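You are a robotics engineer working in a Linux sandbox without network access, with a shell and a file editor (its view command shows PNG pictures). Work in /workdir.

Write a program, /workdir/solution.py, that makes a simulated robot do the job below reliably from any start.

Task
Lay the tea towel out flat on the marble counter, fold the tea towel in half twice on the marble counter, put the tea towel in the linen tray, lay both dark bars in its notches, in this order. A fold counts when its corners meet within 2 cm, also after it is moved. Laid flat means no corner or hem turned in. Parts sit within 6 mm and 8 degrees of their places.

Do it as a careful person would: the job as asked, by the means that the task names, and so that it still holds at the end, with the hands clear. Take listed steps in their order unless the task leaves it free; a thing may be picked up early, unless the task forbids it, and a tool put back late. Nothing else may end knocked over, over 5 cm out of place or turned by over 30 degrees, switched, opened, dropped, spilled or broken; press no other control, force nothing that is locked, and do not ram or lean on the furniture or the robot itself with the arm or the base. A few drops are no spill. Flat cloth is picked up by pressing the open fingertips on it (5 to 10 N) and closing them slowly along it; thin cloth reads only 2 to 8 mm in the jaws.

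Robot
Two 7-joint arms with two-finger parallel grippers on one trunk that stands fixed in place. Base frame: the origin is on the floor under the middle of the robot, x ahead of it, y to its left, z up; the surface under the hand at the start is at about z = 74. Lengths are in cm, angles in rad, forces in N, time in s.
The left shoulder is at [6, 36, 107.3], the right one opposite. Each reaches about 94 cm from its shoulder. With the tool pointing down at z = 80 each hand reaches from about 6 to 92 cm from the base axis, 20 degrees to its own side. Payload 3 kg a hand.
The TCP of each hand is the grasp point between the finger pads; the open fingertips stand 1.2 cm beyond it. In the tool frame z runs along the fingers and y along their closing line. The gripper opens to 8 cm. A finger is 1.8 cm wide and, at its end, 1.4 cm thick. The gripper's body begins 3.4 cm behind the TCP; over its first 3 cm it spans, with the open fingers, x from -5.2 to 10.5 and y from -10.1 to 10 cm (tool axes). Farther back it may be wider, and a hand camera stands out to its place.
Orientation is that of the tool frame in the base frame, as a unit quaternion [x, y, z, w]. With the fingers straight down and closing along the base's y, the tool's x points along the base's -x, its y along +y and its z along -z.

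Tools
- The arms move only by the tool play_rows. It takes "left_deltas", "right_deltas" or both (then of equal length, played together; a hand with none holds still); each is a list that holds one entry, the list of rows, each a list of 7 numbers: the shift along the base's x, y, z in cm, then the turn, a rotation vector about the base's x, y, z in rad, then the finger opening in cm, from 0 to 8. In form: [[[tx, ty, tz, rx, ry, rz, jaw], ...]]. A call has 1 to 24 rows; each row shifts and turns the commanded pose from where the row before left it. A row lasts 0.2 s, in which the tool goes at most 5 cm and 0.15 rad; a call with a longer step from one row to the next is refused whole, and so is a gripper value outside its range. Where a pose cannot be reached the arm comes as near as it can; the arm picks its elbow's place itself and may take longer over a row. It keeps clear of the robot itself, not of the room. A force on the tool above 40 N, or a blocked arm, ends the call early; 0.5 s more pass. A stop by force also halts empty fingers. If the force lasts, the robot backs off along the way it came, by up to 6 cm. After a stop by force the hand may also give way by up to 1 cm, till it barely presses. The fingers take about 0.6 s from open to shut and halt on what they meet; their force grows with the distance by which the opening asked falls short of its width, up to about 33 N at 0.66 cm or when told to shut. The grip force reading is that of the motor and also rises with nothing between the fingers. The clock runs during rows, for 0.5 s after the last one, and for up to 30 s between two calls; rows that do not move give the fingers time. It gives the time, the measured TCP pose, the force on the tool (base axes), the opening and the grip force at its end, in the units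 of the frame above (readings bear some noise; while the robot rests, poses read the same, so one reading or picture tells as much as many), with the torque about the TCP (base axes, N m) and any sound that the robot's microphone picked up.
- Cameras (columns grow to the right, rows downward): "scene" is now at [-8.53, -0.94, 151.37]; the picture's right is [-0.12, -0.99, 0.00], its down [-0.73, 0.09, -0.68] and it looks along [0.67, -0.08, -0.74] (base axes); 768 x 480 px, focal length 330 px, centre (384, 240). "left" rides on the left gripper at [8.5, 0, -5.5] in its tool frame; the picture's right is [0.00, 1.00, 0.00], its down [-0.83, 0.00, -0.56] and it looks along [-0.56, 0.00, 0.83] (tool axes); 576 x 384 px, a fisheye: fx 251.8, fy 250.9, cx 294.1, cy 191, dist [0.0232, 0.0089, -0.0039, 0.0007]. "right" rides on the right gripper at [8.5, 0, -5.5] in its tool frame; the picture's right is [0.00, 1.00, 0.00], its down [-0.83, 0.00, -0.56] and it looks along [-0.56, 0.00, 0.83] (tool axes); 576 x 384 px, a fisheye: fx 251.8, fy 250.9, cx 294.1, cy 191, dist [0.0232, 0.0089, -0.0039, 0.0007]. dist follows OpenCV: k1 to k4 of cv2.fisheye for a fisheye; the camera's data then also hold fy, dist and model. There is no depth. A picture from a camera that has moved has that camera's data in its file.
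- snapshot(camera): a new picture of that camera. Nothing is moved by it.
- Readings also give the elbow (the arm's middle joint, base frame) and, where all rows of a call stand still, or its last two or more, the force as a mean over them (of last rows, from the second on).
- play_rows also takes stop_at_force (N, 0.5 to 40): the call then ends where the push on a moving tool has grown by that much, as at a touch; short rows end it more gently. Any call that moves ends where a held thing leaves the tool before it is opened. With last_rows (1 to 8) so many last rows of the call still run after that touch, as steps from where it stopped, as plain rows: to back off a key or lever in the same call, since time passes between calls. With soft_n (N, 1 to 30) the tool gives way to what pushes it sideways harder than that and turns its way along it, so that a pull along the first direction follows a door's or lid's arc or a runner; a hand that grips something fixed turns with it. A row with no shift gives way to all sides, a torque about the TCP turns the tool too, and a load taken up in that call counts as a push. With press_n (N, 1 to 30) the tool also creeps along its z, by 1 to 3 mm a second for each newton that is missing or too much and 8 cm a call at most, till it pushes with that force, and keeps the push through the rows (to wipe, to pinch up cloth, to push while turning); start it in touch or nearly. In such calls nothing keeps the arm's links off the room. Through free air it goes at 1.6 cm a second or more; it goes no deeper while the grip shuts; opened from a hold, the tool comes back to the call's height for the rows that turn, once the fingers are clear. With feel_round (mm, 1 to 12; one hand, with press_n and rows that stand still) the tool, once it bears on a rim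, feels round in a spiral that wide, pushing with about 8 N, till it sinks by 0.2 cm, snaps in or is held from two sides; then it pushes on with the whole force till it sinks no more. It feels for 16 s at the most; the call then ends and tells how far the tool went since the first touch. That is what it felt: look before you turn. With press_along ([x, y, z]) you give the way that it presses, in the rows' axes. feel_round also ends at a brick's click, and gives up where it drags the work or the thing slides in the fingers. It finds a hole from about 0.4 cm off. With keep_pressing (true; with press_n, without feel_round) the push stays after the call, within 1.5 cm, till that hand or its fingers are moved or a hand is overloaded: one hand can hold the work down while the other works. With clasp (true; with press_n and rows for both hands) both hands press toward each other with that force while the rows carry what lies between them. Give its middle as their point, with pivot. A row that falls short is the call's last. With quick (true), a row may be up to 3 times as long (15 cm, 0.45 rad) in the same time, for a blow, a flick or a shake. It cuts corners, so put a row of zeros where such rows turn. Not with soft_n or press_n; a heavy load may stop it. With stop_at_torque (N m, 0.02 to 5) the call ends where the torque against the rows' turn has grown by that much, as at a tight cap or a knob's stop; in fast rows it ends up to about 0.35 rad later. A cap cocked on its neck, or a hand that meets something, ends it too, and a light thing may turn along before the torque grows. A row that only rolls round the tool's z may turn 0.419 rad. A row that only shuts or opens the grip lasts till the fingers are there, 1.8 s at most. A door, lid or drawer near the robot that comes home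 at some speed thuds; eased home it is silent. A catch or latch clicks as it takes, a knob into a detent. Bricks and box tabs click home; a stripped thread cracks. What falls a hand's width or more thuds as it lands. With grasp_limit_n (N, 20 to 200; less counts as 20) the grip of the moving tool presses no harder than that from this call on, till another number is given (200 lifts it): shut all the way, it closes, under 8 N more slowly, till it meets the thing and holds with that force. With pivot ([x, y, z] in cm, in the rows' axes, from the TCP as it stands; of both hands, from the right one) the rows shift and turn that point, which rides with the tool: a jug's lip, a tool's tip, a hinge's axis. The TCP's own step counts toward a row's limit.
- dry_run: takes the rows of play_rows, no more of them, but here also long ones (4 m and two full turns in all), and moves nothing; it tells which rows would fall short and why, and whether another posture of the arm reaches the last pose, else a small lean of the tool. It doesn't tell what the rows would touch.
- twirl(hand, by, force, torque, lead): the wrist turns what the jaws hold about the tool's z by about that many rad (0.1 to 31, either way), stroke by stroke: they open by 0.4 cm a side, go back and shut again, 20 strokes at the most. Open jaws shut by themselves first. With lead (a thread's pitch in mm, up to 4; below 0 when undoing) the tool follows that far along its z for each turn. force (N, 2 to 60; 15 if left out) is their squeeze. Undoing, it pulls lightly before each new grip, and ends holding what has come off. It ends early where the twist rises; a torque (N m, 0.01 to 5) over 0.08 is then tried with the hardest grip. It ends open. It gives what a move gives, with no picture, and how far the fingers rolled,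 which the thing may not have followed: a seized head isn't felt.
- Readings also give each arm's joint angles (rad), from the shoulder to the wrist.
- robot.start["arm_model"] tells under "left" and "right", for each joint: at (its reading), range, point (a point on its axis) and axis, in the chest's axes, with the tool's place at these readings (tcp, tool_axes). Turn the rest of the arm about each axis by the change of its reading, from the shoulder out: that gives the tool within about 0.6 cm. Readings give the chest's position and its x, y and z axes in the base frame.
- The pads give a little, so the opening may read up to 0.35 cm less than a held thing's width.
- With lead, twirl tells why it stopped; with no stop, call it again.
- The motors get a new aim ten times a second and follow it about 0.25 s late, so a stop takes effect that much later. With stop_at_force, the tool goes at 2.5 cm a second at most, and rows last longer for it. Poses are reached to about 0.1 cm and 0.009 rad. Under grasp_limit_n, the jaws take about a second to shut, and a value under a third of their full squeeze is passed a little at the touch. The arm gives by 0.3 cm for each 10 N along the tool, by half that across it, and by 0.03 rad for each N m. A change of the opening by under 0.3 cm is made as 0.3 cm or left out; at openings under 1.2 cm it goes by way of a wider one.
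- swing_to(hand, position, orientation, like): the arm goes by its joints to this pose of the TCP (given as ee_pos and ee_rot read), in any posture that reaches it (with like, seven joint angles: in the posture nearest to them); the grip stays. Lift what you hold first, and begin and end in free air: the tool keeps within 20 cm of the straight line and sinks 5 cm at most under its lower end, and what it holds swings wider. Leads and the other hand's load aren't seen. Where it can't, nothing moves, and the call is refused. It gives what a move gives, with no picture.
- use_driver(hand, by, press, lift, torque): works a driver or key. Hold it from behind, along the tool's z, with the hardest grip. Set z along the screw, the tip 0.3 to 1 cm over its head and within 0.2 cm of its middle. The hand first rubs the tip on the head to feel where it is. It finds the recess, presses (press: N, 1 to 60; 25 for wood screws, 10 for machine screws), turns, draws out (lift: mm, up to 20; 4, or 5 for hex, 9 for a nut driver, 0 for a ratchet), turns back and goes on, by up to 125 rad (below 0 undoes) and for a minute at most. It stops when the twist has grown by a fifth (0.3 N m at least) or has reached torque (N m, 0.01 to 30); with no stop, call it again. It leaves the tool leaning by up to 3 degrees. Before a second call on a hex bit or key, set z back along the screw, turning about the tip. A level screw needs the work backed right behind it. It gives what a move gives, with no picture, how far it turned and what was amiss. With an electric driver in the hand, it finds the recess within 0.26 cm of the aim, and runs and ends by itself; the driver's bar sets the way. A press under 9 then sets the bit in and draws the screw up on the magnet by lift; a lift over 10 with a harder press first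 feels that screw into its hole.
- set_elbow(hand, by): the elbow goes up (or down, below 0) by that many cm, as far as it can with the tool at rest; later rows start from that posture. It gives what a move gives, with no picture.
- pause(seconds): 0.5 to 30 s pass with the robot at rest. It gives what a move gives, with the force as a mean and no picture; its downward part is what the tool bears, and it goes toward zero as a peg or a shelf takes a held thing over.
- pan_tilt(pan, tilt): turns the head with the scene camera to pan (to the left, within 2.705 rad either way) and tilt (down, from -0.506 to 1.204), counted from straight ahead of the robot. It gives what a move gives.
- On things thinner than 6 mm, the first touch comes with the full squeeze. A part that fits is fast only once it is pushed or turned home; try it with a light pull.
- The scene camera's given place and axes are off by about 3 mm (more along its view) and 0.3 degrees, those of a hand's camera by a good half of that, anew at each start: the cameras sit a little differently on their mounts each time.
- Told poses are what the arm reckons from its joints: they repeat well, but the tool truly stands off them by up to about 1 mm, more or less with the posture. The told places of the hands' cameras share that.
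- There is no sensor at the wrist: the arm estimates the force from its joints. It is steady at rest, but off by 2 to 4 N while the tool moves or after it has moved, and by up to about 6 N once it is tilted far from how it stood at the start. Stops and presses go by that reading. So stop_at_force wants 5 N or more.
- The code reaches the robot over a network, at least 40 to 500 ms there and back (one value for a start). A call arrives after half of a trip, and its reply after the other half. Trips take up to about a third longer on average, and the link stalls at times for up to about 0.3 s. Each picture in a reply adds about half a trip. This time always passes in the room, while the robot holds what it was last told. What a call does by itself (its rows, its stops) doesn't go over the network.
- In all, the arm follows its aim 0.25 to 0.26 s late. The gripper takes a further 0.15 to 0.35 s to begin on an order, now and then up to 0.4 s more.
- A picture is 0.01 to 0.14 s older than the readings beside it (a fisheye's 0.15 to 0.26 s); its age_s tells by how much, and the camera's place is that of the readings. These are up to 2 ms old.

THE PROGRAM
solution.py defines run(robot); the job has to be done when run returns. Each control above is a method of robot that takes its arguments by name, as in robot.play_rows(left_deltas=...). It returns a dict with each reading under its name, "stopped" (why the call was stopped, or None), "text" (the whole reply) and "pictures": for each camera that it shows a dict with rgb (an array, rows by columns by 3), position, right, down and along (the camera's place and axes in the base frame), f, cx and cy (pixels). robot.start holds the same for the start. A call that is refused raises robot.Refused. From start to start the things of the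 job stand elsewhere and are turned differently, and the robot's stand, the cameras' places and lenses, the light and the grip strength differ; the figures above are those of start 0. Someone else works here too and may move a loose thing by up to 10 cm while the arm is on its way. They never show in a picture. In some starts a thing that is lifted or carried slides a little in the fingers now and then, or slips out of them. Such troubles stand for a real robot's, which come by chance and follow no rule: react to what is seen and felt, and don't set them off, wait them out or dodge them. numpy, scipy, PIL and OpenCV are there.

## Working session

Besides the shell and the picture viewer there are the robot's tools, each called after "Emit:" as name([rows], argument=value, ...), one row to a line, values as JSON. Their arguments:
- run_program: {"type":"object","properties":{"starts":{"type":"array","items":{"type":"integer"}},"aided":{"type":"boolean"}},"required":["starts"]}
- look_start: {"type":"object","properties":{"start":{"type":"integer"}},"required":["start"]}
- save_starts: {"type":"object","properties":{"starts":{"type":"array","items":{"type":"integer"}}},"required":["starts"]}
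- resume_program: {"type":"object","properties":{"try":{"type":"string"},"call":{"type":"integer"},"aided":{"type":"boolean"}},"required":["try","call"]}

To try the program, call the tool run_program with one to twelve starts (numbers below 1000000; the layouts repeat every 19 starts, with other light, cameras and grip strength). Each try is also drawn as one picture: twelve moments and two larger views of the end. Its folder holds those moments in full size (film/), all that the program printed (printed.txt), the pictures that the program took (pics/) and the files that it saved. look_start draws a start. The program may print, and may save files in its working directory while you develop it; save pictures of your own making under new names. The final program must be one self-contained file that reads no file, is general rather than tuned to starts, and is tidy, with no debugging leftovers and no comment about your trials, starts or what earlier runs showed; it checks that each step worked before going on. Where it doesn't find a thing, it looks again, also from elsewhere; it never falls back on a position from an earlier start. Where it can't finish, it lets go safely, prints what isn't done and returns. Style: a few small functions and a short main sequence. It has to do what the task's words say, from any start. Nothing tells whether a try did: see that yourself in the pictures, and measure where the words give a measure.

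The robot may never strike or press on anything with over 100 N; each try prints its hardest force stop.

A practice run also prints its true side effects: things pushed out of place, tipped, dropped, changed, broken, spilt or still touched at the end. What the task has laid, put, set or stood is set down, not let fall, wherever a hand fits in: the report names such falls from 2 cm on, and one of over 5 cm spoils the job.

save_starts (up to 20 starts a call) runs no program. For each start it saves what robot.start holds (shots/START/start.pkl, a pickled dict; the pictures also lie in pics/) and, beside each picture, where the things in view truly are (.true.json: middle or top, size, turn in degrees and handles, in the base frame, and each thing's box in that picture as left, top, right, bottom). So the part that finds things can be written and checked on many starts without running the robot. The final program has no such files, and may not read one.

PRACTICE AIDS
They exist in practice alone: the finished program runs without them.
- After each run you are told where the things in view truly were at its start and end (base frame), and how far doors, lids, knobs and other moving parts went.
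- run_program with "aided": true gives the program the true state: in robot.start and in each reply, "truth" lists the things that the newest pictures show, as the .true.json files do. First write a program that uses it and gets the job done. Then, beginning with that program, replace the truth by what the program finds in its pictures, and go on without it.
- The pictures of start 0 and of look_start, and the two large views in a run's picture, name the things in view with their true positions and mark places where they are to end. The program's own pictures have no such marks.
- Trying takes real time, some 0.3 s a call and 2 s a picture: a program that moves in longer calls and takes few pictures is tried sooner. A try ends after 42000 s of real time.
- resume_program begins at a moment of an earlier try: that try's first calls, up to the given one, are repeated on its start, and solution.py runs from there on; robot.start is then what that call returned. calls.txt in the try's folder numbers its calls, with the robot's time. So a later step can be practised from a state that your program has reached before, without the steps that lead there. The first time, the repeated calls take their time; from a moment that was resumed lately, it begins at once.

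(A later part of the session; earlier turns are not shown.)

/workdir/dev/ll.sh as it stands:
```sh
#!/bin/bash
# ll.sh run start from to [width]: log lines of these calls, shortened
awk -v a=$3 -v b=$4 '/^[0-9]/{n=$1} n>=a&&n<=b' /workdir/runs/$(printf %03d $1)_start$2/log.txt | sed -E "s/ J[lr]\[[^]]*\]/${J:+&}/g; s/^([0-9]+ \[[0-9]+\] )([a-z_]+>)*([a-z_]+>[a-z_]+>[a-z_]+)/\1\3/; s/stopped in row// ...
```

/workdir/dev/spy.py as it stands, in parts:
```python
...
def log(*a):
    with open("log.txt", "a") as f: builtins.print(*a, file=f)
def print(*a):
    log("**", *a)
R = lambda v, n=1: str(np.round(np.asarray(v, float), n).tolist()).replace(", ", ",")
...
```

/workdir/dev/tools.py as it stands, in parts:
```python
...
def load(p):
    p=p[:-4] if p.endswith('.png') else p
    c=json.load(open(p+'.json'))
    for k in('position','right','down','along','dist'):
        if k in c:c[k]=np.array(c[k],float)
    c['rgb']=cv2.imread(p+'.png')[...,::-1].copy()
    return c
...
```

```bash
cd /workdir && for s in "338 128" "344 127" "362 245" "371 131" "505 97" "509 97" "309 102" "374 106"; do set -- $s; echo == $1; dev/ll.sh 89 $1 $(($2-1)) $(($2+11)) 170 | grep -v "rest\|^      [YB]" | awk '/^[0-9]/{l=$0; next} /^      T/{print substr(l,1,28), $0}' | sed 's/      T//' | cut -c1-160; done
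```

```text
== 338
127 [330] unfold>pinch>press  [[56.9,44.0,74.1],[56.8,-1.7,74.0],[56.9,-1.5,74.1],[56.5,42.9,74.2]] 0.48 75.8
128 [336] pinch>grip>shift L  [[56.7,43.9,74.1],[56.8,-1.8,74.1],[56.9,-1.6,74.1],[56.5,42.9,74.2]] 0.46 75.9
129 [338] lay_flat>rise>move  [[54.1,42.6,74.5],[57.3,-1.8,80.1],[56.9,-1.7,81.0],[56.8,43.0,81.1]] 0.42 83.6
130 [341] unfold>lay_flat>mo  [[54.9,33.7,85.2],[64.5,1.6,111.8],[63.5,1.9,112.7],[63.8,40.4,112.5]] 0.24 115.3
131 [344] unfold>lay_flat>fe  [[55.5,33.3,86.0],[64.6,-1.5,111.7],[63.5,-1.2,112.7],[63.6,43.5,112.5]] 0.23 115.1
132 [347] unfold>lay_flat>mo  [[80.3,33.1,81.9],[90.5,-1.1,108.1],[88.0,-0.9,108.5],[88.1,43.5,108.0]] 0.22 110.9
132 [347] unfold>lay_flat>mo  [[81.3,33.1,81.5],[90.5,-1.2,108.1],[88.0,-0.9,108.4],[88.1,43.5,108.0]] 0.22 110.9
134 [354] unfold>lay_flat>mo  [[69.2,32.2,74.1],[54.4,-1.2,74.1],[53.5,-1.3,77.3],[53.5,43.5,77.3]] 0.47 79.9
135 [356] release>grip>shift  [[69.2,32.1,74.1],[54.4,-1.2,74.1],[51.1,-1.7,74.1],[50.6,43.2,74.4]] 0.52 78.8
== 344
126 [281] unfold>pinch>press  [[46.9,36.2,74.1],[45.9,-9.3,74.0],[45.8,-9.6,74.1],[46.3,34.8,74.1]] 0.47 75.7
127 [286] pinch>grip>shift L  [[47.2,36.1,74.1],[46.1,-9.3,74.0],[46.1,-9.6,74.1],[46.4,34.7,74.1]] 0.47 75.8
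128 [288] lay_flat>rise>move  [[47.8,36.0,82.1],[38.9,-6.4,74.0],[46.2,-9.7,81.1],[46.8,35.0,81.2]] 0.44 83.8
129 [290] unfold>lay_flat>mo  [[54.4,32.8,113.6],[46.7,1.0,84.2],[53.3,-6.2,112.6],[53.2,31.7,112.6]] 0.28 115.2
130 [292] unfold>lay_flat>fe  [[54.4,35.9,113.6],[46.1,2.1,85.5],[53.5,-9.2,112.5],[53.3,34.7,112.5]] 0.3 115.2
131 [295] unfold>lay_flat>mo  [[82.3,35.9,109.1],[81.9,2.7,80.2],[81.8,-9.0,107.9],[81.2,34.7,108.0]] 0.21 110.7
131 [295] unfold>lay_flat>mo  [[82.3,35.9,109.1],[81.9,2.6,80.1],[81.7,-9.1,107.9],[81.2,34.7,108.0]] 0.21 110.7
133 [301] unfold>lay_flat>mo  [[45.8,35.9,78.3],[71.8,3.9,74.3],[44.9,-9.2,77.2],[44.9,34.7,77.1]] 0.54 79.9
134 [302] release>grip>shift  [[43.7,35.4,74.3],[71.8,3.9,74.3],[42.8,-9.9,74.3],[41.9,34.6,74.1]] 0.58 76.4
== 362
244 [519] unfold>pinch>press  [[41.9,41.1,74.1],[41.5,-4.5,74.0],[41.4,-4.6,74.1],[41.3,39.5,74.2]] 0.48 75.8
245 [524] pinch>grip>shift L  [[41.9,41.0,74.3],[41.7,-4.5,74.0],[41.7,-4.6,74.1],[41.5,39.5,74.2]] 0.47 75.8
246 [526] lay_flat>rise>move  [[42.5,40.4,80.0],[38.3,-3.8,74.1],[41.7,-4.8,81.4],[42.4,39.6,80.9]] 0.42 83.8
247 [528] unfold>lay_flat>mo  [[48.7,38.3,113.0],[41.2,5.9,84.4],[48.2,-0.7,112.9],[48.3,36.9,112.7]] 0.22 115.2
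248 [530] unfold>lay_flat>fe  [[48.5,41.3,112.6],[44.0,6.3,84.8],[48.3,-3.7,112.8],[48.4,40.0,112.5]] 0.21 115.2
249 [533] unfold>lay_flat>mo  [[72.7,41.3,108.1],[72.3,6.8,80.0],[72.5,-3.8,108.2],[72.7,40.1,108.0]] 0.17 110.7
249 [533] unfold>lay_flat>mo  [[72.8,41.3,108.1],[71.6,6.8,80.0],[72.5,-3.8,108.2],[72.7,40.1,108.0]] 0.18 110.7
251 [539] unfold>lay_flat>mo  [[38.1,41.0,76.8],[58.6,9.0,74.8],[38.2,-3.7,77.6],[38.5,39.9,77.2]] 0.47 80.0
252 [540] release>grip>shift  [[38.0,41.1,74.1],[58.6,9.0,74.9],[36.7,-4.3,74.4],[36.8,39.8,74.1]] 0.51 77.5
== 371
130 [350] unfold>pinch>press  [[51.5,40.8,74.1],[50.1,-4.8,74.1],[50.9,-5.1,74.1],[51.0,39.9,74.2]] 0.48 75.8
131 [356] pinch>grip>shift L  [[51.4,40.7,74.1],[50.0,-4.8,74.1],[51.1,-5.1,74.1],[51.3,40.0,74.2]] 0.47 75.8
132 [358] lay_flat>rise>move  [[51.6,40.4,80.2],[47.4,-3.8,74.3],[51.9,-5.1,80.8],[51.5,40.0,81.2]] 0.42 83.7
133 [361] unfold>lay_flat>mo  [[58.1,38.1,113.3],[52.4,6.0,83.9],[58.7,-0.7,112.2],[57.7,37.1,113.3]] 0.22 115.3
134 [364] unfold>lay_flat>fe  [[58.0,41.1,113.0],[54.1,6.6,84.6],[58.8,-3.9,112.2],[57.9,40.2,112.9]] 0.21 115.2
135 [367] unfold>lay_flat>mo  [[86.4,41.1,108.5],[86.3,7.2,80.0],[87.3,-3.6,107.8],[86.0,40.1,108.4]] 0.18 110.8
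135 [367] unfold>lay_flat>mo  [[86.4,41.1,108.5],[86.5,7.1,80.0],[87.3,-3.6,107.8],[86.0,40.1,108.4]] 0.17 110.8
137 [374] unfold>lay_flat>mo  [[49.5,40.8,77.1],[73.5,7.4,74.7],[49.8,-3.9,77.3],[49.6,40.2,77.6]] 0.51 80.1
138 [376] release>grip>shift  [[48.8,40.7,74.1],[73.5,7.4,74.7],[47.1,-4.3,74.1],[46.1,40.3,74.2]] 0.55 77.2
== 505
96 [206] unfold>pinch>press   [[47.0,30.6,74.1],[46.3,-14.9,74.1],[46.3,-14.8,74.0],[46.4,30.4,74.1]] 0.46 75.9
97 [207] pinch>grip>shift L[  [[47.2,30.7,74.1],[46.7,-14.9,74.1],[46.7,-14.8,74.1],[46.7,30.4,74.0]] 0.45 76.0
98 [208] lay_flat>rise>move   [[47.8,30.6,81.5],[46.7,-15.0,81.0],[47.4,-14.9,80.7],[39.8,27.1,74.1]] 0.41 83.8
99 [210] unfold>lay_flat>mov  [[54.3,27.6,112.9],[53.4,-10.9,112.6],[54.2,-10.7,112.2],[47.6,18.0,84.6]] 0.21 115.2
100 [212] unfold>lay_flat>fe  [[54.3,30.7,112.8],[53.4,-14.0,112.6],[54.3,-13.8,112.2],[45.3,17.5,86.5]] 0.24 115.2
101 [215] unfold>lay_flat>mo  [[82.7,30.6,108.3],[82.1,-14.0,107.9],[82.9,-13.8,107.7],[75.8,17.4,81.3]] 0.2 110.7
101 [215] unfold>lay_flat>mo  [[82.6,30.7,108.3],[82.1,-14.0,107.8],[82.9,-13.8,107.6],[73.5,17.5,82.1]] 0.23 110.6
103 [221] unfold>lay_flat>mo  [[45.8,30.7,77.6],[44.9,-13.9,77.3],[45.7,-13.8,76.9],[57.9,19.5,74.1]] 0.43 79.9
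104 [223] release>grip>shift  [[42.4,31.1,74.3],[42.3,-13.7,74.1],[43.3,-14.2,74.1],[57.9,19.5,74.1]] 0.5 77.5
== 509
96 [200] unfold>pinch>press   [[56.2,43.7,74.2],[56.4,-1.6,74.1],[56.4,-1.7,74.1],[55.8,43.6,74.1]] 0.47 75.8
97 [206] pinch>grip>shift L[  [[56.5,43.8,74.2],[56.7,-1.6,74.1],[56.6,-1.7,74.1],[55.8,43.6,74.1]] 0.46 75.8
98 [208] lay_flat>rise>move   [[57.0,43.8,80.9],[56.7,-1.7,81.2],[57.1,-1.8,80.7],[51.4,41.3,74.2]] 0.38 83.6
99 [210] unfold>lay_flat>mov  [[63.8,40.7,112.4],[63.0,2.3,112.8],[63.3,2.3,112.3],[56.6,31.6,85.0]] 0.17 115.2
100 [212] unfold>lay_flat>fe  [[63.8,43.8,112.4],[63.0,-0.9,112.6],[63.3,-0.9,112.3],[58.4,31.1,85.9]] 0.15 115.1
101 [215] unfold>lay_flat>mo  [[88.2,43.8,108.0],[88.7,-0.5,107.8],[88.8,-0.5,107.7],[80.9,31.3,82.3]] 0.19 110.7
101 [215] unfold>lay_flat>mo  [[88.2,43.8,108.0],[88.7,-0.4,107.8],[88.8,-0.5,107.8],[84.7,31.4,81.2]] 0.16 110.7
103 [221] unfold>lay_flat>mo  [[53.8,43.8,77.3],[53.6,-0.8,77.1],[53.6,-0.8,76.6],[69.2,33.1,74.1]] 0.47 79.9
104 [223] release>grip>shift  [[53.5,43.5,74.1],[49.5,-1.0,74.2],[51.9,-2.2,74.1],[69.2,33.1,74.1]] 0.55 76.5
== 309
101 [210] unfold>pinch>press  [[51.2,30.8,74.1],[50.7,-14.7,74.1],[50.7,-14.8,74.1],[51.3,30.3,74.0]] 0.47 75.8
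102 [216] pinch>grip>shift L  [[51.6,30.8,74.1],[50.9,-14.7,74.1],[50.7,-14.8,74.1],[51.4,30.3,74.0]] 0.45 76.0
103 [218] lay_flat>rise>move  [[51.6,30.8,81.2],[51.5,-14.7,80.9],[48.7,-14.6,74.1],[49.0,30.1,74.1]] 0.42 83.8
104 [220] unfold>lay_flat>mo  [[58.2,27.3,112.7],[58.9,-10.8,112.4],[58.4,-13.7,83.0],[63.7,29.3,83.1]] 0.18 115.2
105 [222] unfold>lay_flat>fe  [[58.2,30.4,112.7],[58.9,-14.0,112.3],[57.5,-14.2,82.6],[60.5,30.5,82.5]] 0.11 115.2
106 [225] unfold>lay_flat>mo  [[87.2,30.5,107.8],[88.0,-13.9,108.0],[84.0,-14.5,78.9],[85.9,30.4,78.5]] 0.11 110.8
106 [225] unfold>lay_flat>mo  [[87.2,30.5,107.8],[88.0,-13.9,108.0],[85.4,-14.3,78.7],[87.2,30.4,78.4]] 0.12 110.8
108 [231] unfold>lay_flat>mo  [[49.7,30.4,77.3],[50.5,-14.0,77.1],[80.9,-14.6,74.1],[80.9,30.6,74.1]] 0.9 79.9
109 [232] release>grip>shift  [[45.7,30.6,74.2],[45.5,-14.4,74.1],[80.9,-14.6,74.1],[80.9,30.6,74.1]] 0.99 74.8
== 374
105 [214] unfold>pinch>press  [[56.2,40.5,74.1],[56.3,-4.9,74.1],[56.3,-4.8,74.1],[56.3,40.2,74.0]] 0.47 75.9
106 [219] pinch>grip>shift L  [[56.3,40.5,74.1],[56.3,-4.9,74.1],[56.2,-4.8,74.1],[56.4,40.3,74.0]] 0.45 76.1
107 [221] lay_flat>rise>move  [[56.6,40.5,81.1],[57.1,-5.0,80.8],[54.2,-4.9,74.1],[54.2,40.1,74.1]] 0.41 83.7
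108 [224] unfold>lay_flat>mo  [[63.3,37.0,112.5],[63.9,-1.3,112.3],[60.6,-4.5,83.2],[62.7,39.2,82.7]] 0.13 115.1
109 [226] unfold>lay_flat>fe  [[63.4,40.0,112.6],[64.0,-4.3,112.3],[62.6,-5.2,82.7],[63.4,40.0,82.4]] 0.1 115.2
110 [228] unfold>lay_flat>mo  [[88.0,40.0,107.9],[89.6,-4.0,108.1],[89.6,-5.3,79.0],[89.9,39.9,78.5]] 0.13 110.8
110 [228] unfold>lay_flat>mo  [[88.1,40.0,107.9],[89.6,-4.0,108.0],[88.8,-5.2,79.0],[89.7,39.9,78.5]] 0.13 110.8
112 [234] unfold>lay_flat>mo  [[53.5,40.1,77.4],[54.5,-4.4,77.0],[82.9,-5.2,74.1],[83.4,40.1,74.1]] 0.84 79.9
113 [236] release>grip>shift  [[53.6,40.3,74.1],[53.4,-4.4,74.2],[82.9,-5.2,74.1],[83.4,40.1,74.1]] 0.91 77.0
```

```bash
cd /workdir && python dev/tv.py 4 1.0 89.338.139 89.344.138 89.362.256 89.371.142 89.505.108 89.509.108 89.374.117 89.330.150 2>&1 | tail -3; cat dev/tv.py | head -30
```

```text
import sys;sys.path.insert(0,'/workdir/dev')
from tools import *
# tv.py cols scale spec...  : plan views of the towel's place
ims=[]
for spec in sys.argv[3:]:
    s=int(spec.split('.')[1]); F,cy=layout(s); c=load(picpath(spec)); lane=np.clip(cy+16.5,8,21)
    im=top(c,F-7,F+43,lane-32,lane+32,float(sys.argv[2])); im=np.clip(im.astype('f')*200/np.percentile(im,80),0,255).astype('u1')
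    cv2.putText(im,spec,(4,14),0,.5,(0,200,0),2); ims.append(im)
cv2.imwrite('/workdir/v/a.png',grid(ims,int(sys.argv[1])))
```

```bash
cd /workdir && cat > dev/mate2.py <<'E'
import sys,glob,re,numpy as np
# every look of pinch_mate: which corner is held, where the others lie, and the outcome
for run in sys.argv[1:]:
  for d in sorted(glob.glob(f'runs/{int(run):03d}_start*')):
    L=open(d+'/log.txt').read().split('\n'); k=0
    for i,l in enumerate(L):
        if l.startswith('      T'): T=np.array(eval(l.split()[1]))
        m=re.search(r' L(\[[^]]*\])',l)
        if l[:1].isdigit() and m: H=np.array(eval(m[1]))
        if l[:1].isdigit() and 'lay_diagonal>feel' in l: feel=i; span=np.linalg.norm(H-np.array(eval(re.search(r' R(\[[^]]*\])',l)[1])))
        if l[:1].isdigit() and 'pinch_mate>move' in l or l[:1].isdigit() and 'view>move' in l and 'lay_diagonal' in ''.join(L[max(i-8,0):i])+''.join(x for x in L[max(i-8,0):i] if 'rise' in x) and ' R[' in l and 'L[' not in l:
            n=int(l.split()[0]); nxt=L[i:i+22]
            if not any('look right' in x for x in nxt[:4]): continue
            h=np.linalg.norm(T-H,axis=1).argmin(); mate=h^1; other=3-h
            out='LAY' if any('lay_flat' in x or 'pinch_mate>pinch' in x for x in nxt) else 'under' if any('lies_on_top False' in x for x in nxt) else 'none'
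            cs=[x for x in nxt if x.startswith('   corners')]
            cs=eval(cs[0][10:]) if cs else []
            mf=lambda j:min([c[3] for c in cs if np.linalg.norm(c[0]-T[j,:2])<3],default=9)
            print(d[5:8]+'.'+d[-3:]+'.%d'%(n+1),'k%d'%k,'c%d'%h,'span %.0f'%span,out.ljust(5),'mate',(T[mate]-H*[1,1,0]-[0,0,74]).round(1),'%.3f'%mf(mate),'other',(T[other]-H*[1,1,0]-[0,0,74]).round(1),'%.3f'%mf(other)); k+=1
E
python dev/mate2.py 84 86 88 89 > v/mate.txt; wc -l v/mate.txt; awk '{print ($2=="k0"?"first":"later"),$3,$6}' v/mate.txt | sort | uniq -c; grep -v LAY v/mate.txt
```

```text
195 v/mate.txt
     32 first c0 LAY
     14 first c0 none
      1 first c0 under
      1 first c3 under
     44 later c0 LAY
      9 later c0 none
      2 later c0 under
      6 later c1 LAY
      3 later c1 none
      2 later c1 under
     14 later c2 LAY
      6 later c2 none
      3 later c2 under
     44 later c3 LAY
     10 later c3 none
      4 later c3 under
084.362.37 k0 c0 span 51 none  mate [ -6.6 -37.3   0.9] 0.110 other [ -9.  -27.6   0.1] 0.061
084.367.78 k0 c3 span 51 under mate [-19.8 -31.8   0.1] 0.046 other [-21.9 -19.4   0.1] 0.046
084.368.42 k0 c0 span 51 none  mate [-14.1 -34.5   0.1] 0.131 other [-23.1 -17.5   0.3] 0.035
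084.368.72 k1 c3 span 42 none  mate [  0.7 -41.    0.4] 9.000 other [-22.5  -4.    0.2] 9.000
084.368.172 k4 c3 span 48 none  mate [ -7.1 -36.3   0.3] 9.000 other [ -6.3 -13.5   0.2] 9.000
084.368.269 k5 c0 span 48 none  mate [ -6.1 -37.1   0.2] 9.000 other [-21.  -17.4   0.8] 0.125
084.368.404 k6 c3 span 46 none  mate [-21.1 -27.9   0.3] 0.059 other [-16.1 -18.4   0.1] 9.000
084.368.435 k7 c2 span 51 under mate [-18.1 -31.2   0.8] 0.061 other [-13.  -25.5   1.3] 9.000
084.368.465 k8 c3 span 51 none  mate [-17.4 -30.4   0.5] 0.055 other [-18.5 -16.5   0.1] 0.116
084.368.692 k11 c3 span 51 none  mate [-17.1 -29.5   0.1] 0.070 other [-20.6 -17.6   0.4] 0.056
084.368.722 k12 c0 span 51 none  mate [-10.6 -35.6   1.2] 9.000 other [-17.1 -16.9   0.6] 9.000
084.368.792 k13 c0 span 51 none  mate [-16.6 -35.3   1. ] 0.109 other [-20.2 -21.1   1.1] 0.118
084.371.37 k0 c0 span 51 none  mate [-11.2 -37.    0.2] 0.132 other [-23.5 -16.6   0.3] 0.041
084.374.37 k0 c0 span 51 none  mate [ -4.9 -36.4   0.4] 9.000 other [-24.5 -13.3   0.1] 0.048
086.446.42 k0 c0 span 51 none  mate [-12.5 -36.3   0.1] 0.112 other [-23.6 -17.5   0.1] 0.060
086.446.213 k3 c0 span 51 under mate [-18.1 -36.1   0.1] 0.036 other [-24.  -20.4   0.1] 0.053
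086.463.169 k2 c0 span 50 none  mate [-31.4   5.5  -9.8] 0.110 other [-27.5  -4.5   1.5] 9.000
086.482.175 k2 c3 span 32 none  mate [ -9.1 -28.8   1.8] 0.132 other [  6.3 -11.6   1.3] 9.000
086.482.284 k5 c2 span 51 none  mate [ -7.8 -38.7   0.1] 0.106 other [-20.  -23.6   0.1] 0.062
088.500.185 k0 c0 span 51 under mate [-20.  -32.6   0.9] 0.055 other [-20.9 -16.3   0.4] 0.102
088.500.220 k1 c1 span 47 none  mate [ -5.9 -40.    1.1] 0.090 other [-24.6 -10.9   0.1] 0.060
088.500.425 k6 c2 span 51 none  mate [-17.1 -33.3   0.1] 0.101 other [-21.4 -16.8   0.1] 0.061
088.500.455 k7 c1 span 51 none  mate [  3.6 -32.5   0.8] 9.000 other [-24.1 -15.2   0.1] 0.070
088.501.132 k2 c1 span 51 none  mate [ -6.2 -35.5   0.2] 0.125 other [-16.  -13.5   0.1] 0.045
088.505.37 k0 c0 span 51 none  mate [ -9.9 -35.2   0.2] 9.000 other [-23.  -17.8   0.1] 0.037
088.509.37 k0 c0 span 51 none  mate [-11.1 -36.2   0.1] 0.065 other [-20.5 -19.2   0.4] 0.038
088.509.90 k1 c3 span 51 none  mate [-12.5 -35.9   0.1] 9.000 other [-24.  -14.5   0.1] 0.041
088.509.125 k2 c0 span 34 none  mate [  1.2 -36.7   0.2] 9.000 other [ -4.4 -29.1   2.6] 9.000
088.509.190 k3 c3 span 51 under mate [-18.9 -32.4   0.1] 0.043 other [-23.  -17.8   0.1] 0.043
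088.514.254 k4 c3 span 51 under mate [-21.5 -29.9   1. ] 0.035 other [-19.7 -20.3   0.1] 0.089
088.514.284 k5 c2 span 51 under mate [-15.3 -34.7   0.1] 0.054 other [-18.5 -20.3   1.1] 0.092
089.330.43 k0 c0 span 51 none  mate [ -8.2 -39.6   0.3] 9.000 other [-23.7 -17.4   0.2] 0.040
089.338.38 k0 c0 span 51 none  mate [-14.3 -34.7   0.1] 0.037 other [-21.1 -18.2   0.2] 0.038
089.344.37 k0 c0 span 51 none  mate [-10.  -36.2   0.4] 0.137 other [-23.9 -17.4   0.1] 0.040
089.344.168 k3 c0 span 36 under mate [-26.1 -28.3   0.1] 0.031 other [-9.  -4.1  0.9] 9.000
089.344.198 k4 c1 span 51 under mate [-20.4 -32.7   0.1] 0.032 other [-22.7 -18.2   0.1] 0.040
089.344.302 k7 c2 span 47 none  mate [-10.3 -23.3   2.6] 9.000 other [-20.1 -15.8   0.7] 0.073
089.344.333 k8 c1 span 51 under mate [-15.8 -32.6   0.7] 0.043 other [-18.8 -18.8   0.4] 0.041
089.344.363 k9 c2 span 51 none  mate [ -2.3 -35.8   4.1] 9.000 other [  1.3 -27.8   1.4] 9.000
089.344.393 k10 c2 span 51 none  mate [-14.3 -31.7   1.8] 9.000 other [  1.5 -27.8   1.1] 9.000
089.345.37 k0 c0 span 51 none  mate [ -4.8 -37.2   0.1] 9.000 other [-14.8 -22.4   0.1] 0.043
089.345.67 k1 c3 span 51 under mate [-14.7 -38.4   0.1] 0.058 other [-24.1 -17.6   0.1] 0.040
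089.345.97 k2 c0 span 51 none  mate [-15.9 -33.7   0.1] 0.097 other [-23.3 -19.2   0.1] 0.043
089.345.99 k3 c0 span 51 none  mate [-15.9 -33.7   0.1] 0.103 other [-23.3 -19.2   0.1] 0.083
089.345.195 k6 c2 span 33 none  mate [-10.2 -22.4   1.2] 0.080 other [ -4.3 -31.7   2.2] 9.000
089.345.275 k9 c3 span 51 under mate [-22.1 -30.6   0.1] 0.038 other [-21.6 -20.2   0.1] 0.034
089.362.37 k0 c0 span 51 none  mate [ -5.6 -40.    0.3] 9.000 other [-22.5 -17.7   0.1] 0.042
089.362.73 k1 c3 span 49 none  mate [ -7.7 -34.    0.6] 9.000 other [-20.9 -11.3   0.9] 0.051
089.362.109 k2 c0 span 51 none  mate [ -9.2 -38.4   0.4] 0.128 other [-16.8 -18.2   0.6] 9.000
089.362.440 k7 c3 span 51 none  mate [-18.4 -29.9   0.1] 0.038 other [-13.5 -17.    0.1] 9.000
089.362.470 k8 c2 span 51 under mate [-19.8 -32.5   0.1] 0.046 other [-20.8 -17.1   1.8] 0.131
089.362.500 k9 c3 span 51 none  mate [-16.4 -28.3   1.1] 0.052 other [-20.3 -17.9   0.3] 0.046
089.362.537 k10 c0 span 51 none  mate [-14.5 -30.    0.1] 9.000 other [-20.6 -19.9   2.3] 0.102
089.371.41 k0 c0 span 46 none  mate [ -1.2 -37.8   0.2] 9.000 other [-26.3 -11.9   1. ] 0.049
089.446.43 k0 c0 span 51 none  mate [ -7.9 -36.8   0.3] 9.000 other [-23.6 -16.9   0.1] 0.045
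```

```bash
cd /workdir && python dev/story.py 88 40 500 | fold -w 200; grep -h -B3 "fit_sheet" runs/089_start338/log.txt runs/089_start362/log.txt runs/088_start500/log.txt | grep "fit_sheet\|^      T" | cut -c1-130 | awk '/fit_sheet U 1\.[2-9]|fit_sheet U [2-9]/{print t; print} /^      T/{t=$0}'
```

```text
s500 [1787] 21:Lc3(6,0.55) ~ ~ 36tail:Rc1(3,0.22) △ {test slip} FLAP 64:Lc3(1,0.67) ~ {towel does not show} FLAP !91: the held thing left t 92:Lc3(1,0.78) ~ ~ 107tail:Rc2(3,0.52) △ FLAP 133:Lc1(4,0.59
) ~ ~ 148tail:Rc3(1,0.63) △ pack160=36.6 167:Lc0(1,0.26) ~ 177tail:Rc2(3,0.37) △ under 197:Lc1(2,0.74) ~ ~ 212tail:Rc3(8,0.48) △ 232:Lc2(2,0.81) ~ 242tail:Rc0(3,0.3) △ 256:Rc3(1,0.41) LAY U3.76@267(0.
98) SMOOTH {towel is not laid flat} U1.59@285(0.97) SMOOTH U1.72@300(0.99) SMOOTH U1.70@315(0.99) DRAW 328:Lc2(2,0.22) ~ 338tail:Rc0(3,0.3) △ 352:Rc3(1,0.37) LAY U3.90@363(0.97) SMOOTH U2.22@378(0.97)
 SMOOTH pack394=57.4 U2.03@394(0.98) DRAW 407:Lc2(2,0.22) ~ !416: the force on the tool 417tail:Rc0(3,0.3) △ 437:Lc1(2,0.37) ~ 447tail:Rc3(1,0.85) △ 467:Lc2(2,0.22) ~ 477tail:Rc0(3,0.52) △ 491:Rc3(1,0
.26) LAY {towel is not laid flat} U2.85@505(0.97) SMOOTH U1.53@520(0.98) SMOOTH U1.65@535(0.98) DRAW 548:Lc2(2,0.22) ~ 558tail:Rc0(3,0.52) △ 572:Rc3(1,0.26) LAY pack584=56.0 U3.56@584(0.95) SMOOTH U1.
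41@599(0.98) SMOOTH U1.49@614(0.98) DRAW 627:Lc2(2,0.22) ~ 637tail:Rc0(3,0.37) △ 651:Rc3(1,0.89) LAY U2.93@662(0.98) SMOOTH U1.20@677(0.99) {towel is not laid flat} {towel is not folded and in the tra
y, and}

   fit_sheet U 3.58 skew 0.38 std 0.067 flaw 0.38 tips [-0.4,0.5,0.9,-0.6] sides [44.7,31.4,46.9,36.0] quad [[51.6,43.3],[51.3,-1.

   fit_sheet U 1.48 skew 0.06 std 0.069 flaw 0.38 tips [-0.4,-0.1,0.0,-0.7] sides [45.5,34.4,45.6,36.4] quad [[51.8,43.3],[53.0,-2

   fit_sheet U 1.48 skew 0.13 std 0.068 flaw 0.38 tips [-0.3,-0.1,-0.0,-0.8] sides [45.6,34.6,45.4,36.4] quad [[51.7,43.6],[53.1,-

   fit_sheet U 1.25 skew -0.46 std 0.062 flaw 0.32 tips [0.1,0.7,0.2,-0.7] sides [44.9,34.7,45.7,34.7] quad [[51.5,43.9],[50.3,-1.

   fit_sheet U 1.43 skew -0.03 std 0.050 flaw 0.17 tips [-0.0,-0.5,-0.3,-0.5] sides [47.5,35.4,45.8,33.6] quad [[32.0,41.3],[36.7,

   fit_sheet U 3.59 skew 2.92 std 0.084 flaw 0.48 tips [3.1,-0.4,1.2,-0.2] sides [42.6,31.9,46.2,33.8] quad [[35.7,36.5],[39.7,-6.

   fit_sheet U 3.12 skew 2.51 std 0.069 flaw 0.49 tips [0.8,-0.4,2.5,-0.5] sides [46.0,35.4,41.9,33.7] quad [[36.6,41.4],[36.1,-4.

   fit_sheet U 1.81 skew 0.29 std 0.062 flaw 0.47 tips [0.0,-0.2,0.4,-0.4] sides [45.4,36.4,43.8,35.4] quad [[34.8,40.9],[34.7,-4.

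   fit_sheet U 1.81 skew 0.75 std 0.062 flaw 0.47 tips [0.3,-0.4,0.4,-0.5] sides [45.5,36.7,43.7,35.4] quad [[35.9,40.7],[35.0,-4.

   fit_sheet U 3.76 skew -0.89 std 0.060 flaw 0.22 tips [0.4,1.4,0.0,-0.8] sides [46.2,31.2,46.1,35.4] quad [[42.3,30.9],[44.7,-15

   fit_sheet U 1.59 skew -0.66 std 0.059 flaw 0.19 tips [0.2,0.9,-0.2,-0.7] sides [46.0,33.4,45.9,35.6] quad [[42.1,30.6],[44.1,-1

   fit_sheet U 1.72 skew -0.82 std 0.059 flaw 0.20 tips [0.2,1.1,-0.1,-0.5] sides [45.8,33.3,45.7,35.3] quad [[42.6,31.4],[43.8,-1

   fit_sheet U 1.70 skew -0.82 std 0.059 flaw 0.20 tips [0.2,1.0,-0.2,-0.6] sides [45.9,33.3,46.0,35.2] quad [[42.7,31.2],[44.0,-1

   fit_sheet U 3.90 skew -1.69 std 0.065 flaw 0.27 tips [-0.0,1.8,0.6,-0.6] sides [46.2,31.1,45.6,34.9] quad [[42.6,31.1],[44.3,-1

   fit_sheet U 2.22 skew -1.10 std 0.060 flaw 0.23 tips [-0.1,1.0,0.2,-0.6] sides [46.0,32.8,45.9,35.4] quad [[42.3,31.1],[43.8,-1

   fit_sheet U 2.03 skew -1.10 std 0.060 flaw 0.22 tips [-0.1,1.1,0.2,-0.5] sides [45.7,33.0,45.9,35.4] quad [[42.0,31.0],[44.1,-1

   fit_sheet U 2.85 skew -1.46 std 0.069 flaw 0.36 tips [-0.3,1.2,0.2,-0.3] sides [45.6,32.2,45.8,35.5] quad [[41.6,30.1],[42.0,-1

   fit_sheet U 1.53 skew -1.08 std 0.060 flaw 0.33 tips [-0.2,0.9,0.2,-0.3] sides [45.9,33.5,45.6,35.3] quad [[42.4,31.4],[43.0,-1

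   fit_sheet U 1.65 skew -1.10 std 0.060 flaw 0.35 tips [-0.2,0.9,0.2,-0.3] sides [45.7,33.3,45.6,35.4] quad [[42.4,31.2],[43.4,-1

   fit_sheet U 3.56 skew -1.62 std 0.071 flaw 0.27 tips [0.4,2.0,0.1,-0.3] sides [46.1,31.4,45.6,34.7] quad [[41.9,29.9],[43.6,-16

   fit_sheet U 1.41 skew -1.04 std 0.059 flaw 0.26 tips [-0.1,0.9,0.1,-0.3] sides [46.1,33.6,45.6,35.3] quad [[42.4,31.3],[43.2,-1

   fit_sheet U 1.49 skew -1.18 std 0.061 flaw 0.27 tips [-0.2,1.0,0.1,-0.3] sides [46.0,33.5,45.3,35.2] quad [[42.6,31.5],[43.5,-1

   fit_sheet U 2.93 skew -1.27 std 0.063 flaw 0.30 tips [-0.1,1.1,0.3,-0.2] sides [46.7,32.1,45.7,34.9] quad [[42.8,31.1],[43.7,-1

   fit_sheet U 1.20 skew -1.03 std 0.058 flaw 0.23 tips [-0.2,0.7,0.0,-0.2] sides [46.2,33.8,45.6,35.3] quad [[42.0,31.2],[43.1,-1
```

```bash
cd /workdir && python dev/tv.py 3 9 89.338.202 89.338.265 89.362.360 88.500.300 88.500.520 88.500.599
```

```text
(no output)
```

View /workdir/v/a.png

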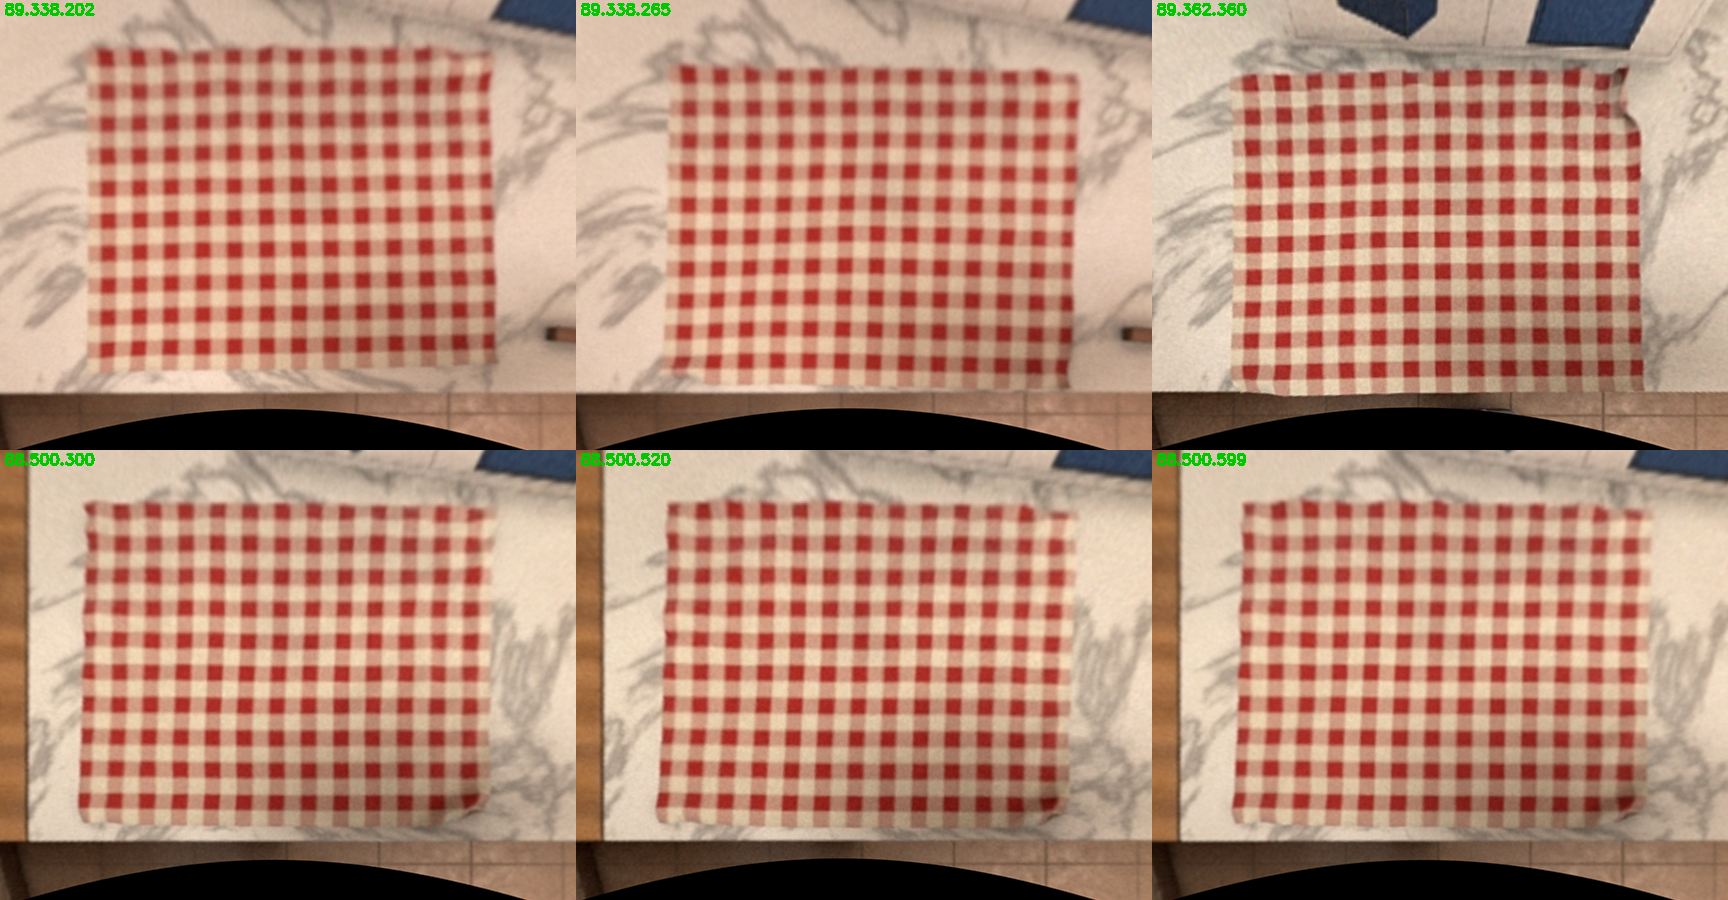

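```bash
cd /workdir && python - <<'E'
import subprocess,pickle,numpy as np
from scipy.spatial.distance import pdist,squareform
subprocess.run('python dev/gapq.py 89 | head -7',shell=True)
np.set_printoptions(linewidth=200,formatter={'float':lambda v:'%+.1f'%v})
for r in pickle.load(open('v/gaps.pkl','rb')):
    o=r[3][0,:2]; print(r[0][4:],r[1],'%.2f'%r[5],'est',*(r[4]-o),' true',*(r[3][1:,:2]-o),'hand',(r[7][:2]-o))
E
```

```text
22
lower-min(fr,nr) [+0.02 +0.30] mad [+0.45 +0.19] sd [+0.34 +0.25]
lowmate-max [-0.13 +0.05] mad [+0.60 +0.26] sd [+0.49 +0.24]
lower mean - fr [-0.07 +0.10] mad [+0.23 +0.22] sd [+0.22 +0.25]
upper-fl [+0.14 +0.12] mad [+0.27 +0.38] sd [+0.31 +0.39]
upmate-nl [+0.45 +0.48] mad [+0.86 +0.84] sd [+0.69 +0.69]
outer-min [+0.50 +0.27] mad [+0.22 +0.15] sd [+0.20 +0.22]
start309 (1,0) 1.74 est [-0.4 +0.4] [+0.5 +0.4] [+0.3 -0.9] [+0.1 -0.9] [+0.2 -1.2]  true [+0.0 +0.1] [+0.6 -1.9] [+0.2 -1.0] hand [+16.0 +1.9]
start309 (1,0) 0.88 est [-0.4 +0.4] [+0.5 +0.4] [+0.1 +0.7] [+0.0 +0.7] [+0.2 -0.1]  true [+0.0 +0.0] [+0.4 -0.7] [-0.2 +0.2] hand [+15.9 +3.0]
start309 (1,0) 0.65 est [-0.2 +0.0] [+0.2 +0.0] [-0.1 -0.3] [+0.3 -0.3] [+0.1 -0.2]  true [+0.0 -0.3] [-0.2 -1.2] [-0.4 -0.9] hand [+16.0 +1.9]
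start330 (1,1) 1.18 est [+0.6 -0.1] [-0.6 -0.1] [-0.2 -0.2] [+0.5 -0.2] [+0.1 -0.3]  true [+0.0 -0.5] [-0.3 -0.1] [-0.6 -0.7] hand [+16.0 +1.4]
start330 (1,1) 1.50 est [+0.3 +0.0] [+0.6 +0.0] [-0.4 -0.9] [+1.1 -0.9] [+0.2 -0.8]  true [-0.2 -0.2] [-0.3 -0.6] [-0.5 -1.0] hand [+16.2 +1.0]
start338 (1,1) 1.24 est [+0.3 +0.1] [-0.8 +0.1] [-0.8 -0.2] [+0.4 -0.2] [-0.1 +0.2]  true [+0.2 +0.3] [-0.4 -0.1] [-0.7 +0.1] hand [+15.7 +1.9]
start338 (1,1) 1.40 est [+0.3 +0.0] [-1.1 +0.0] [-0.2 +0.1] [-0.2 +0.1] [+0.0 -0.0]  true [-0.2 +0.2] [-0.1 -0.3] [-0.6 +0.0] hand [+15.6 +2.0]
start344 (1,1) 1.25 est [+0.0 -0.2] [+0.4 -0.2] [-0.4 -0.9] [+0.8 -0.9] [-0.1 -1.0]  true [+0.0 -0.4] [-0.1 -0.5] [-0.4 -1.1] hand [+16.1 +1.1]
start345 (1,0) 1.10 est [-0.5 +0.2] [+0.0 +0.2] [-0.3 -0.3] [+0.1 -0.3] [-0.1 -0.8]  true [-0.1 -0.1] [-0.2 -1.0] [-0.2 -0.2] hand [+15.7 +1.9]
start351 (1,0) 1.01 est [-0.4 +0.1] [+0.5 +0.1] [-0.2 -0.0] [+0.5 -0.0] [+0.1 -0.8]  true [+0.1 +0.3] [+0.5 -1.1] [-0.2 +0.0] hand [+16.0 +1.8]
start351 (1,0) 1.36 est [-0.5 -0.1] [+0.4 -0.1] [-0.5 -0.5] [+0.8 -0.5] [-0.1 -1.1]  true [-0.1 +0.0] [+0.4 -1.6] [-0.5 -0.4] hand [+16.0 +1.5]
start362 (1,1) 0.93 est [+0.1 -0.1] [-0.6 -0.1] [-0.6 +0.2] [+0.2 +0.2] [-0.1 +0.1]  true [+0.0 -0.2] [-0.8 +0.5] [-1.0 -0.1] hand [+15.7 +2.0]
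start371 (1,1) 1.39 est [+0.1 +0.2] [-0.2 +0.2] [-0.6 -0.5] [+0.8 -0.5] [-0.1 -0.2]  true [-0.2 -0.2] [-0.3 -0.4] [-0.5 -0.4] hand [+15.9 +1.8]
start371 (1,1) 1.07 est [+0.2 +0.2] [-0.1 +0.2] [-0.3 +0.1] [+0.7 +0.1] [+0.0 -0.3]  true [+0.0 -0.1] [-0.3 -0.4] [-0.5 -0.6] hand [+16.0 +1.6]
start374 (1,0) 1.37 est [-0.4 -0.5] [-0.3 -0.5] [-0.1 -1.1] [-0.3 -1.1] [+0.1 -1.7]  true [-0.1 -0.1] [+0.1 -1.6] [-0.2 -0.7] hand [+15.6 +1.7]
start374 (1,0) 0.63 est [-0.6 -0.6] [-0.1 -0.6] [-0.6 -0.6] [-0.0 -0.6] [-0.3 -0.6]  true [-0.4 -0.2] [-0.7 -0.8] [-0.8 -0.4] hand [+15.5 +2.0]
start446 (1,1) 0.79 est [+0.0 +0.1] [-0.1 +0.1] [-0.4 -0.5] [+0.3 -0.5] [-0.2 -0.5]  true [-0.1 -0.4] [-0.2 -0.4] [-0.5 -0.8] hand [+15.8 +1.4]
start446 (1,1) 1.84 est [+0.0 +0.1] [-0.2 +0.1] [-0.8 -0.9] [+1.0 -0.9] [-0.2 -0.5]  true [-0.2 -0.3] [-0.3 -0.7] [-0.7 -1.0] hand [+15.9 +1.4]
start505 (1,0) 1.09 est [+0.0 +0.2] [-0.3 +0.2] [+0.5 +0.6] [-0.6 +0.6] [+0.1 +0.0]  true [+0.0 -0.1] [-0.4 -0.5] [-0.4 +0.0] hand [+15.8 +2.2]
start505 (1,0) 0.74 est [-0.2 +0.2] [-0.1 +0.2] [+0.1 +0.1] [-0.1 +0.1] [+0.1 -0.5]  true [-0.2 -0.4] [-0.4 -0.8] [-0.7 -0.4] hand [+15.9 +1.9]
start509 (1,0) 1.72 est [+0.1 +0.4] [-0.5 +0.4] [-0.2 -0.2] [-0.0 -0.2] [+0.0 -1.3]  true [+0.0 +0.0] [+0.3 -1.5] [-0.4 -0.1] hand [+15.7 +2.1]
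start509 (1,0) 2.12 est [-0.6 +0.5] [-0.5 +0.5] [+0.3 +1.6] [-1.3 +1.6] [-0.1 -0.2]  true [+0.5 +0.3] [+0.1 -0.8] [-0.7 +0.3] hand [+15.4 +2.2]
```

```bash
cd /workdir && wc -l src/* && cat src/p0_head.py && cat dev/build.sh
```

```text
   62 src/p0_head.py
  331 src/p1_see.py
  144 src/p2_things.py
  202 src/p3_move.py
  340 src/p4_towel.py
  199 src/p5_fold.py
  112 src/p6_bars.py
 1390 total
"""Spread a tea towel, fold it twice, put it in the linen tray and lay two bars across it.

Lengths are in cm and angles in degrees, in the robot's base frame.
"""
from collections import namedtuple
from contextlib import suppress
from itertools import product, takewhile

import cv2
import numpy as np
from scipy import ndimage
from scipy.optimize import least_squares, minimize
from scipy.spatial.distance import pdist
from scipy.spatial.transform import Rotation

TOP = 74.0                      # height of the counter
TOUCH = 75.4                    # TCP height with the fingertips on cloth
LONG, SHORT = 45.0, 35.0        # the towel's sides
STRIPE = 1.765                  # width of its stripes
PUSH = 10                       # N with which the fingertips bear on cloth
CLEAR = 0.10                    # the worst misfit of a corner that lies open
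INSET = 1.7                     # a corner is pinched this far along its hem
SPAN = 41.2                     # between the hands when they hold a long hem taut
SKEW = (1.9, 0.4)               # of the spread towel, with which its layers come out even, for either face up
CREEP = 0.35                    # how far the upper layers creep inward when the folded towel is carried
DROP = 16.2                     # from a hand that holds the first fold to the hems
DIAGONAL = 38                   # angle between its diagonal and its long sides
TRAY = (28.0, 22.8)             # outer size of the tray
RIM, END_WALL = 78.6, 77.3      # heights of its notched walls and of its end walls
NOTCH, NOTCH_FLOOR = 6.0, 77.3  # how far the notches lie from its middle, and their height
BAR = (24.4, 1.6)               # length and thickness of a bar
GRIP_HEIGHT = 1.5               # of the TCP over a held bar's underside
TRIES, ROUNDS = 8, 14           # fresh starts with the towel, and rounds of looking and acting in a step
PATIENCE = 3000                 # seconds after which the towel is given up
NEAREST, FARTHEST = 38.0, 88.0  # the hands move freely only between these values of x
CRAMPED, REACH = 40.0, 76.0     # and pinch well only between these distances from their shoulders
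HANDS = ("left", "right")
SIDE = {"left": 1, "right": -1}
SHOULDER = {"left": np.array([6, 36, 107.3]), "right": np.array([6, -36, 107.3])}
MID_YAW = {"left": -65, "right": 35}    # the middle of each wrist's turning range
POSTURE = [0, 0, 0, 2.3, 0, 1, 0]       # joint angles with the elbow up
DOWN = Rotation.from_quat([0, 1, 0, 0])


class Trouble(Exception):
    """A step did not work out."""


def unit(v):
    return np.asarray(v, float) / np.linalg.norm(v)


def way(angle):
    return np.array([np.cos(np.radians(angle)), np.sin(np.radians(angle))])


def heading(v):
    return np.degrees(np.arctan2(v[1], v[0]))


def left_of(v):
    return np.array([-v[1], v[0]])
#!/bin/bash
# build.sh [experiment]  -> solution.py ; "final" leaves the wrapper out
cd /workdir
if [ "$1" = final ]; then cat src/p*.py > solution.py; else cat src/p*.py dev/spy.py ${1:+dev/$1.py} > solution.py; fi
python -m py_compile solution.py && wc -l solution.py
```

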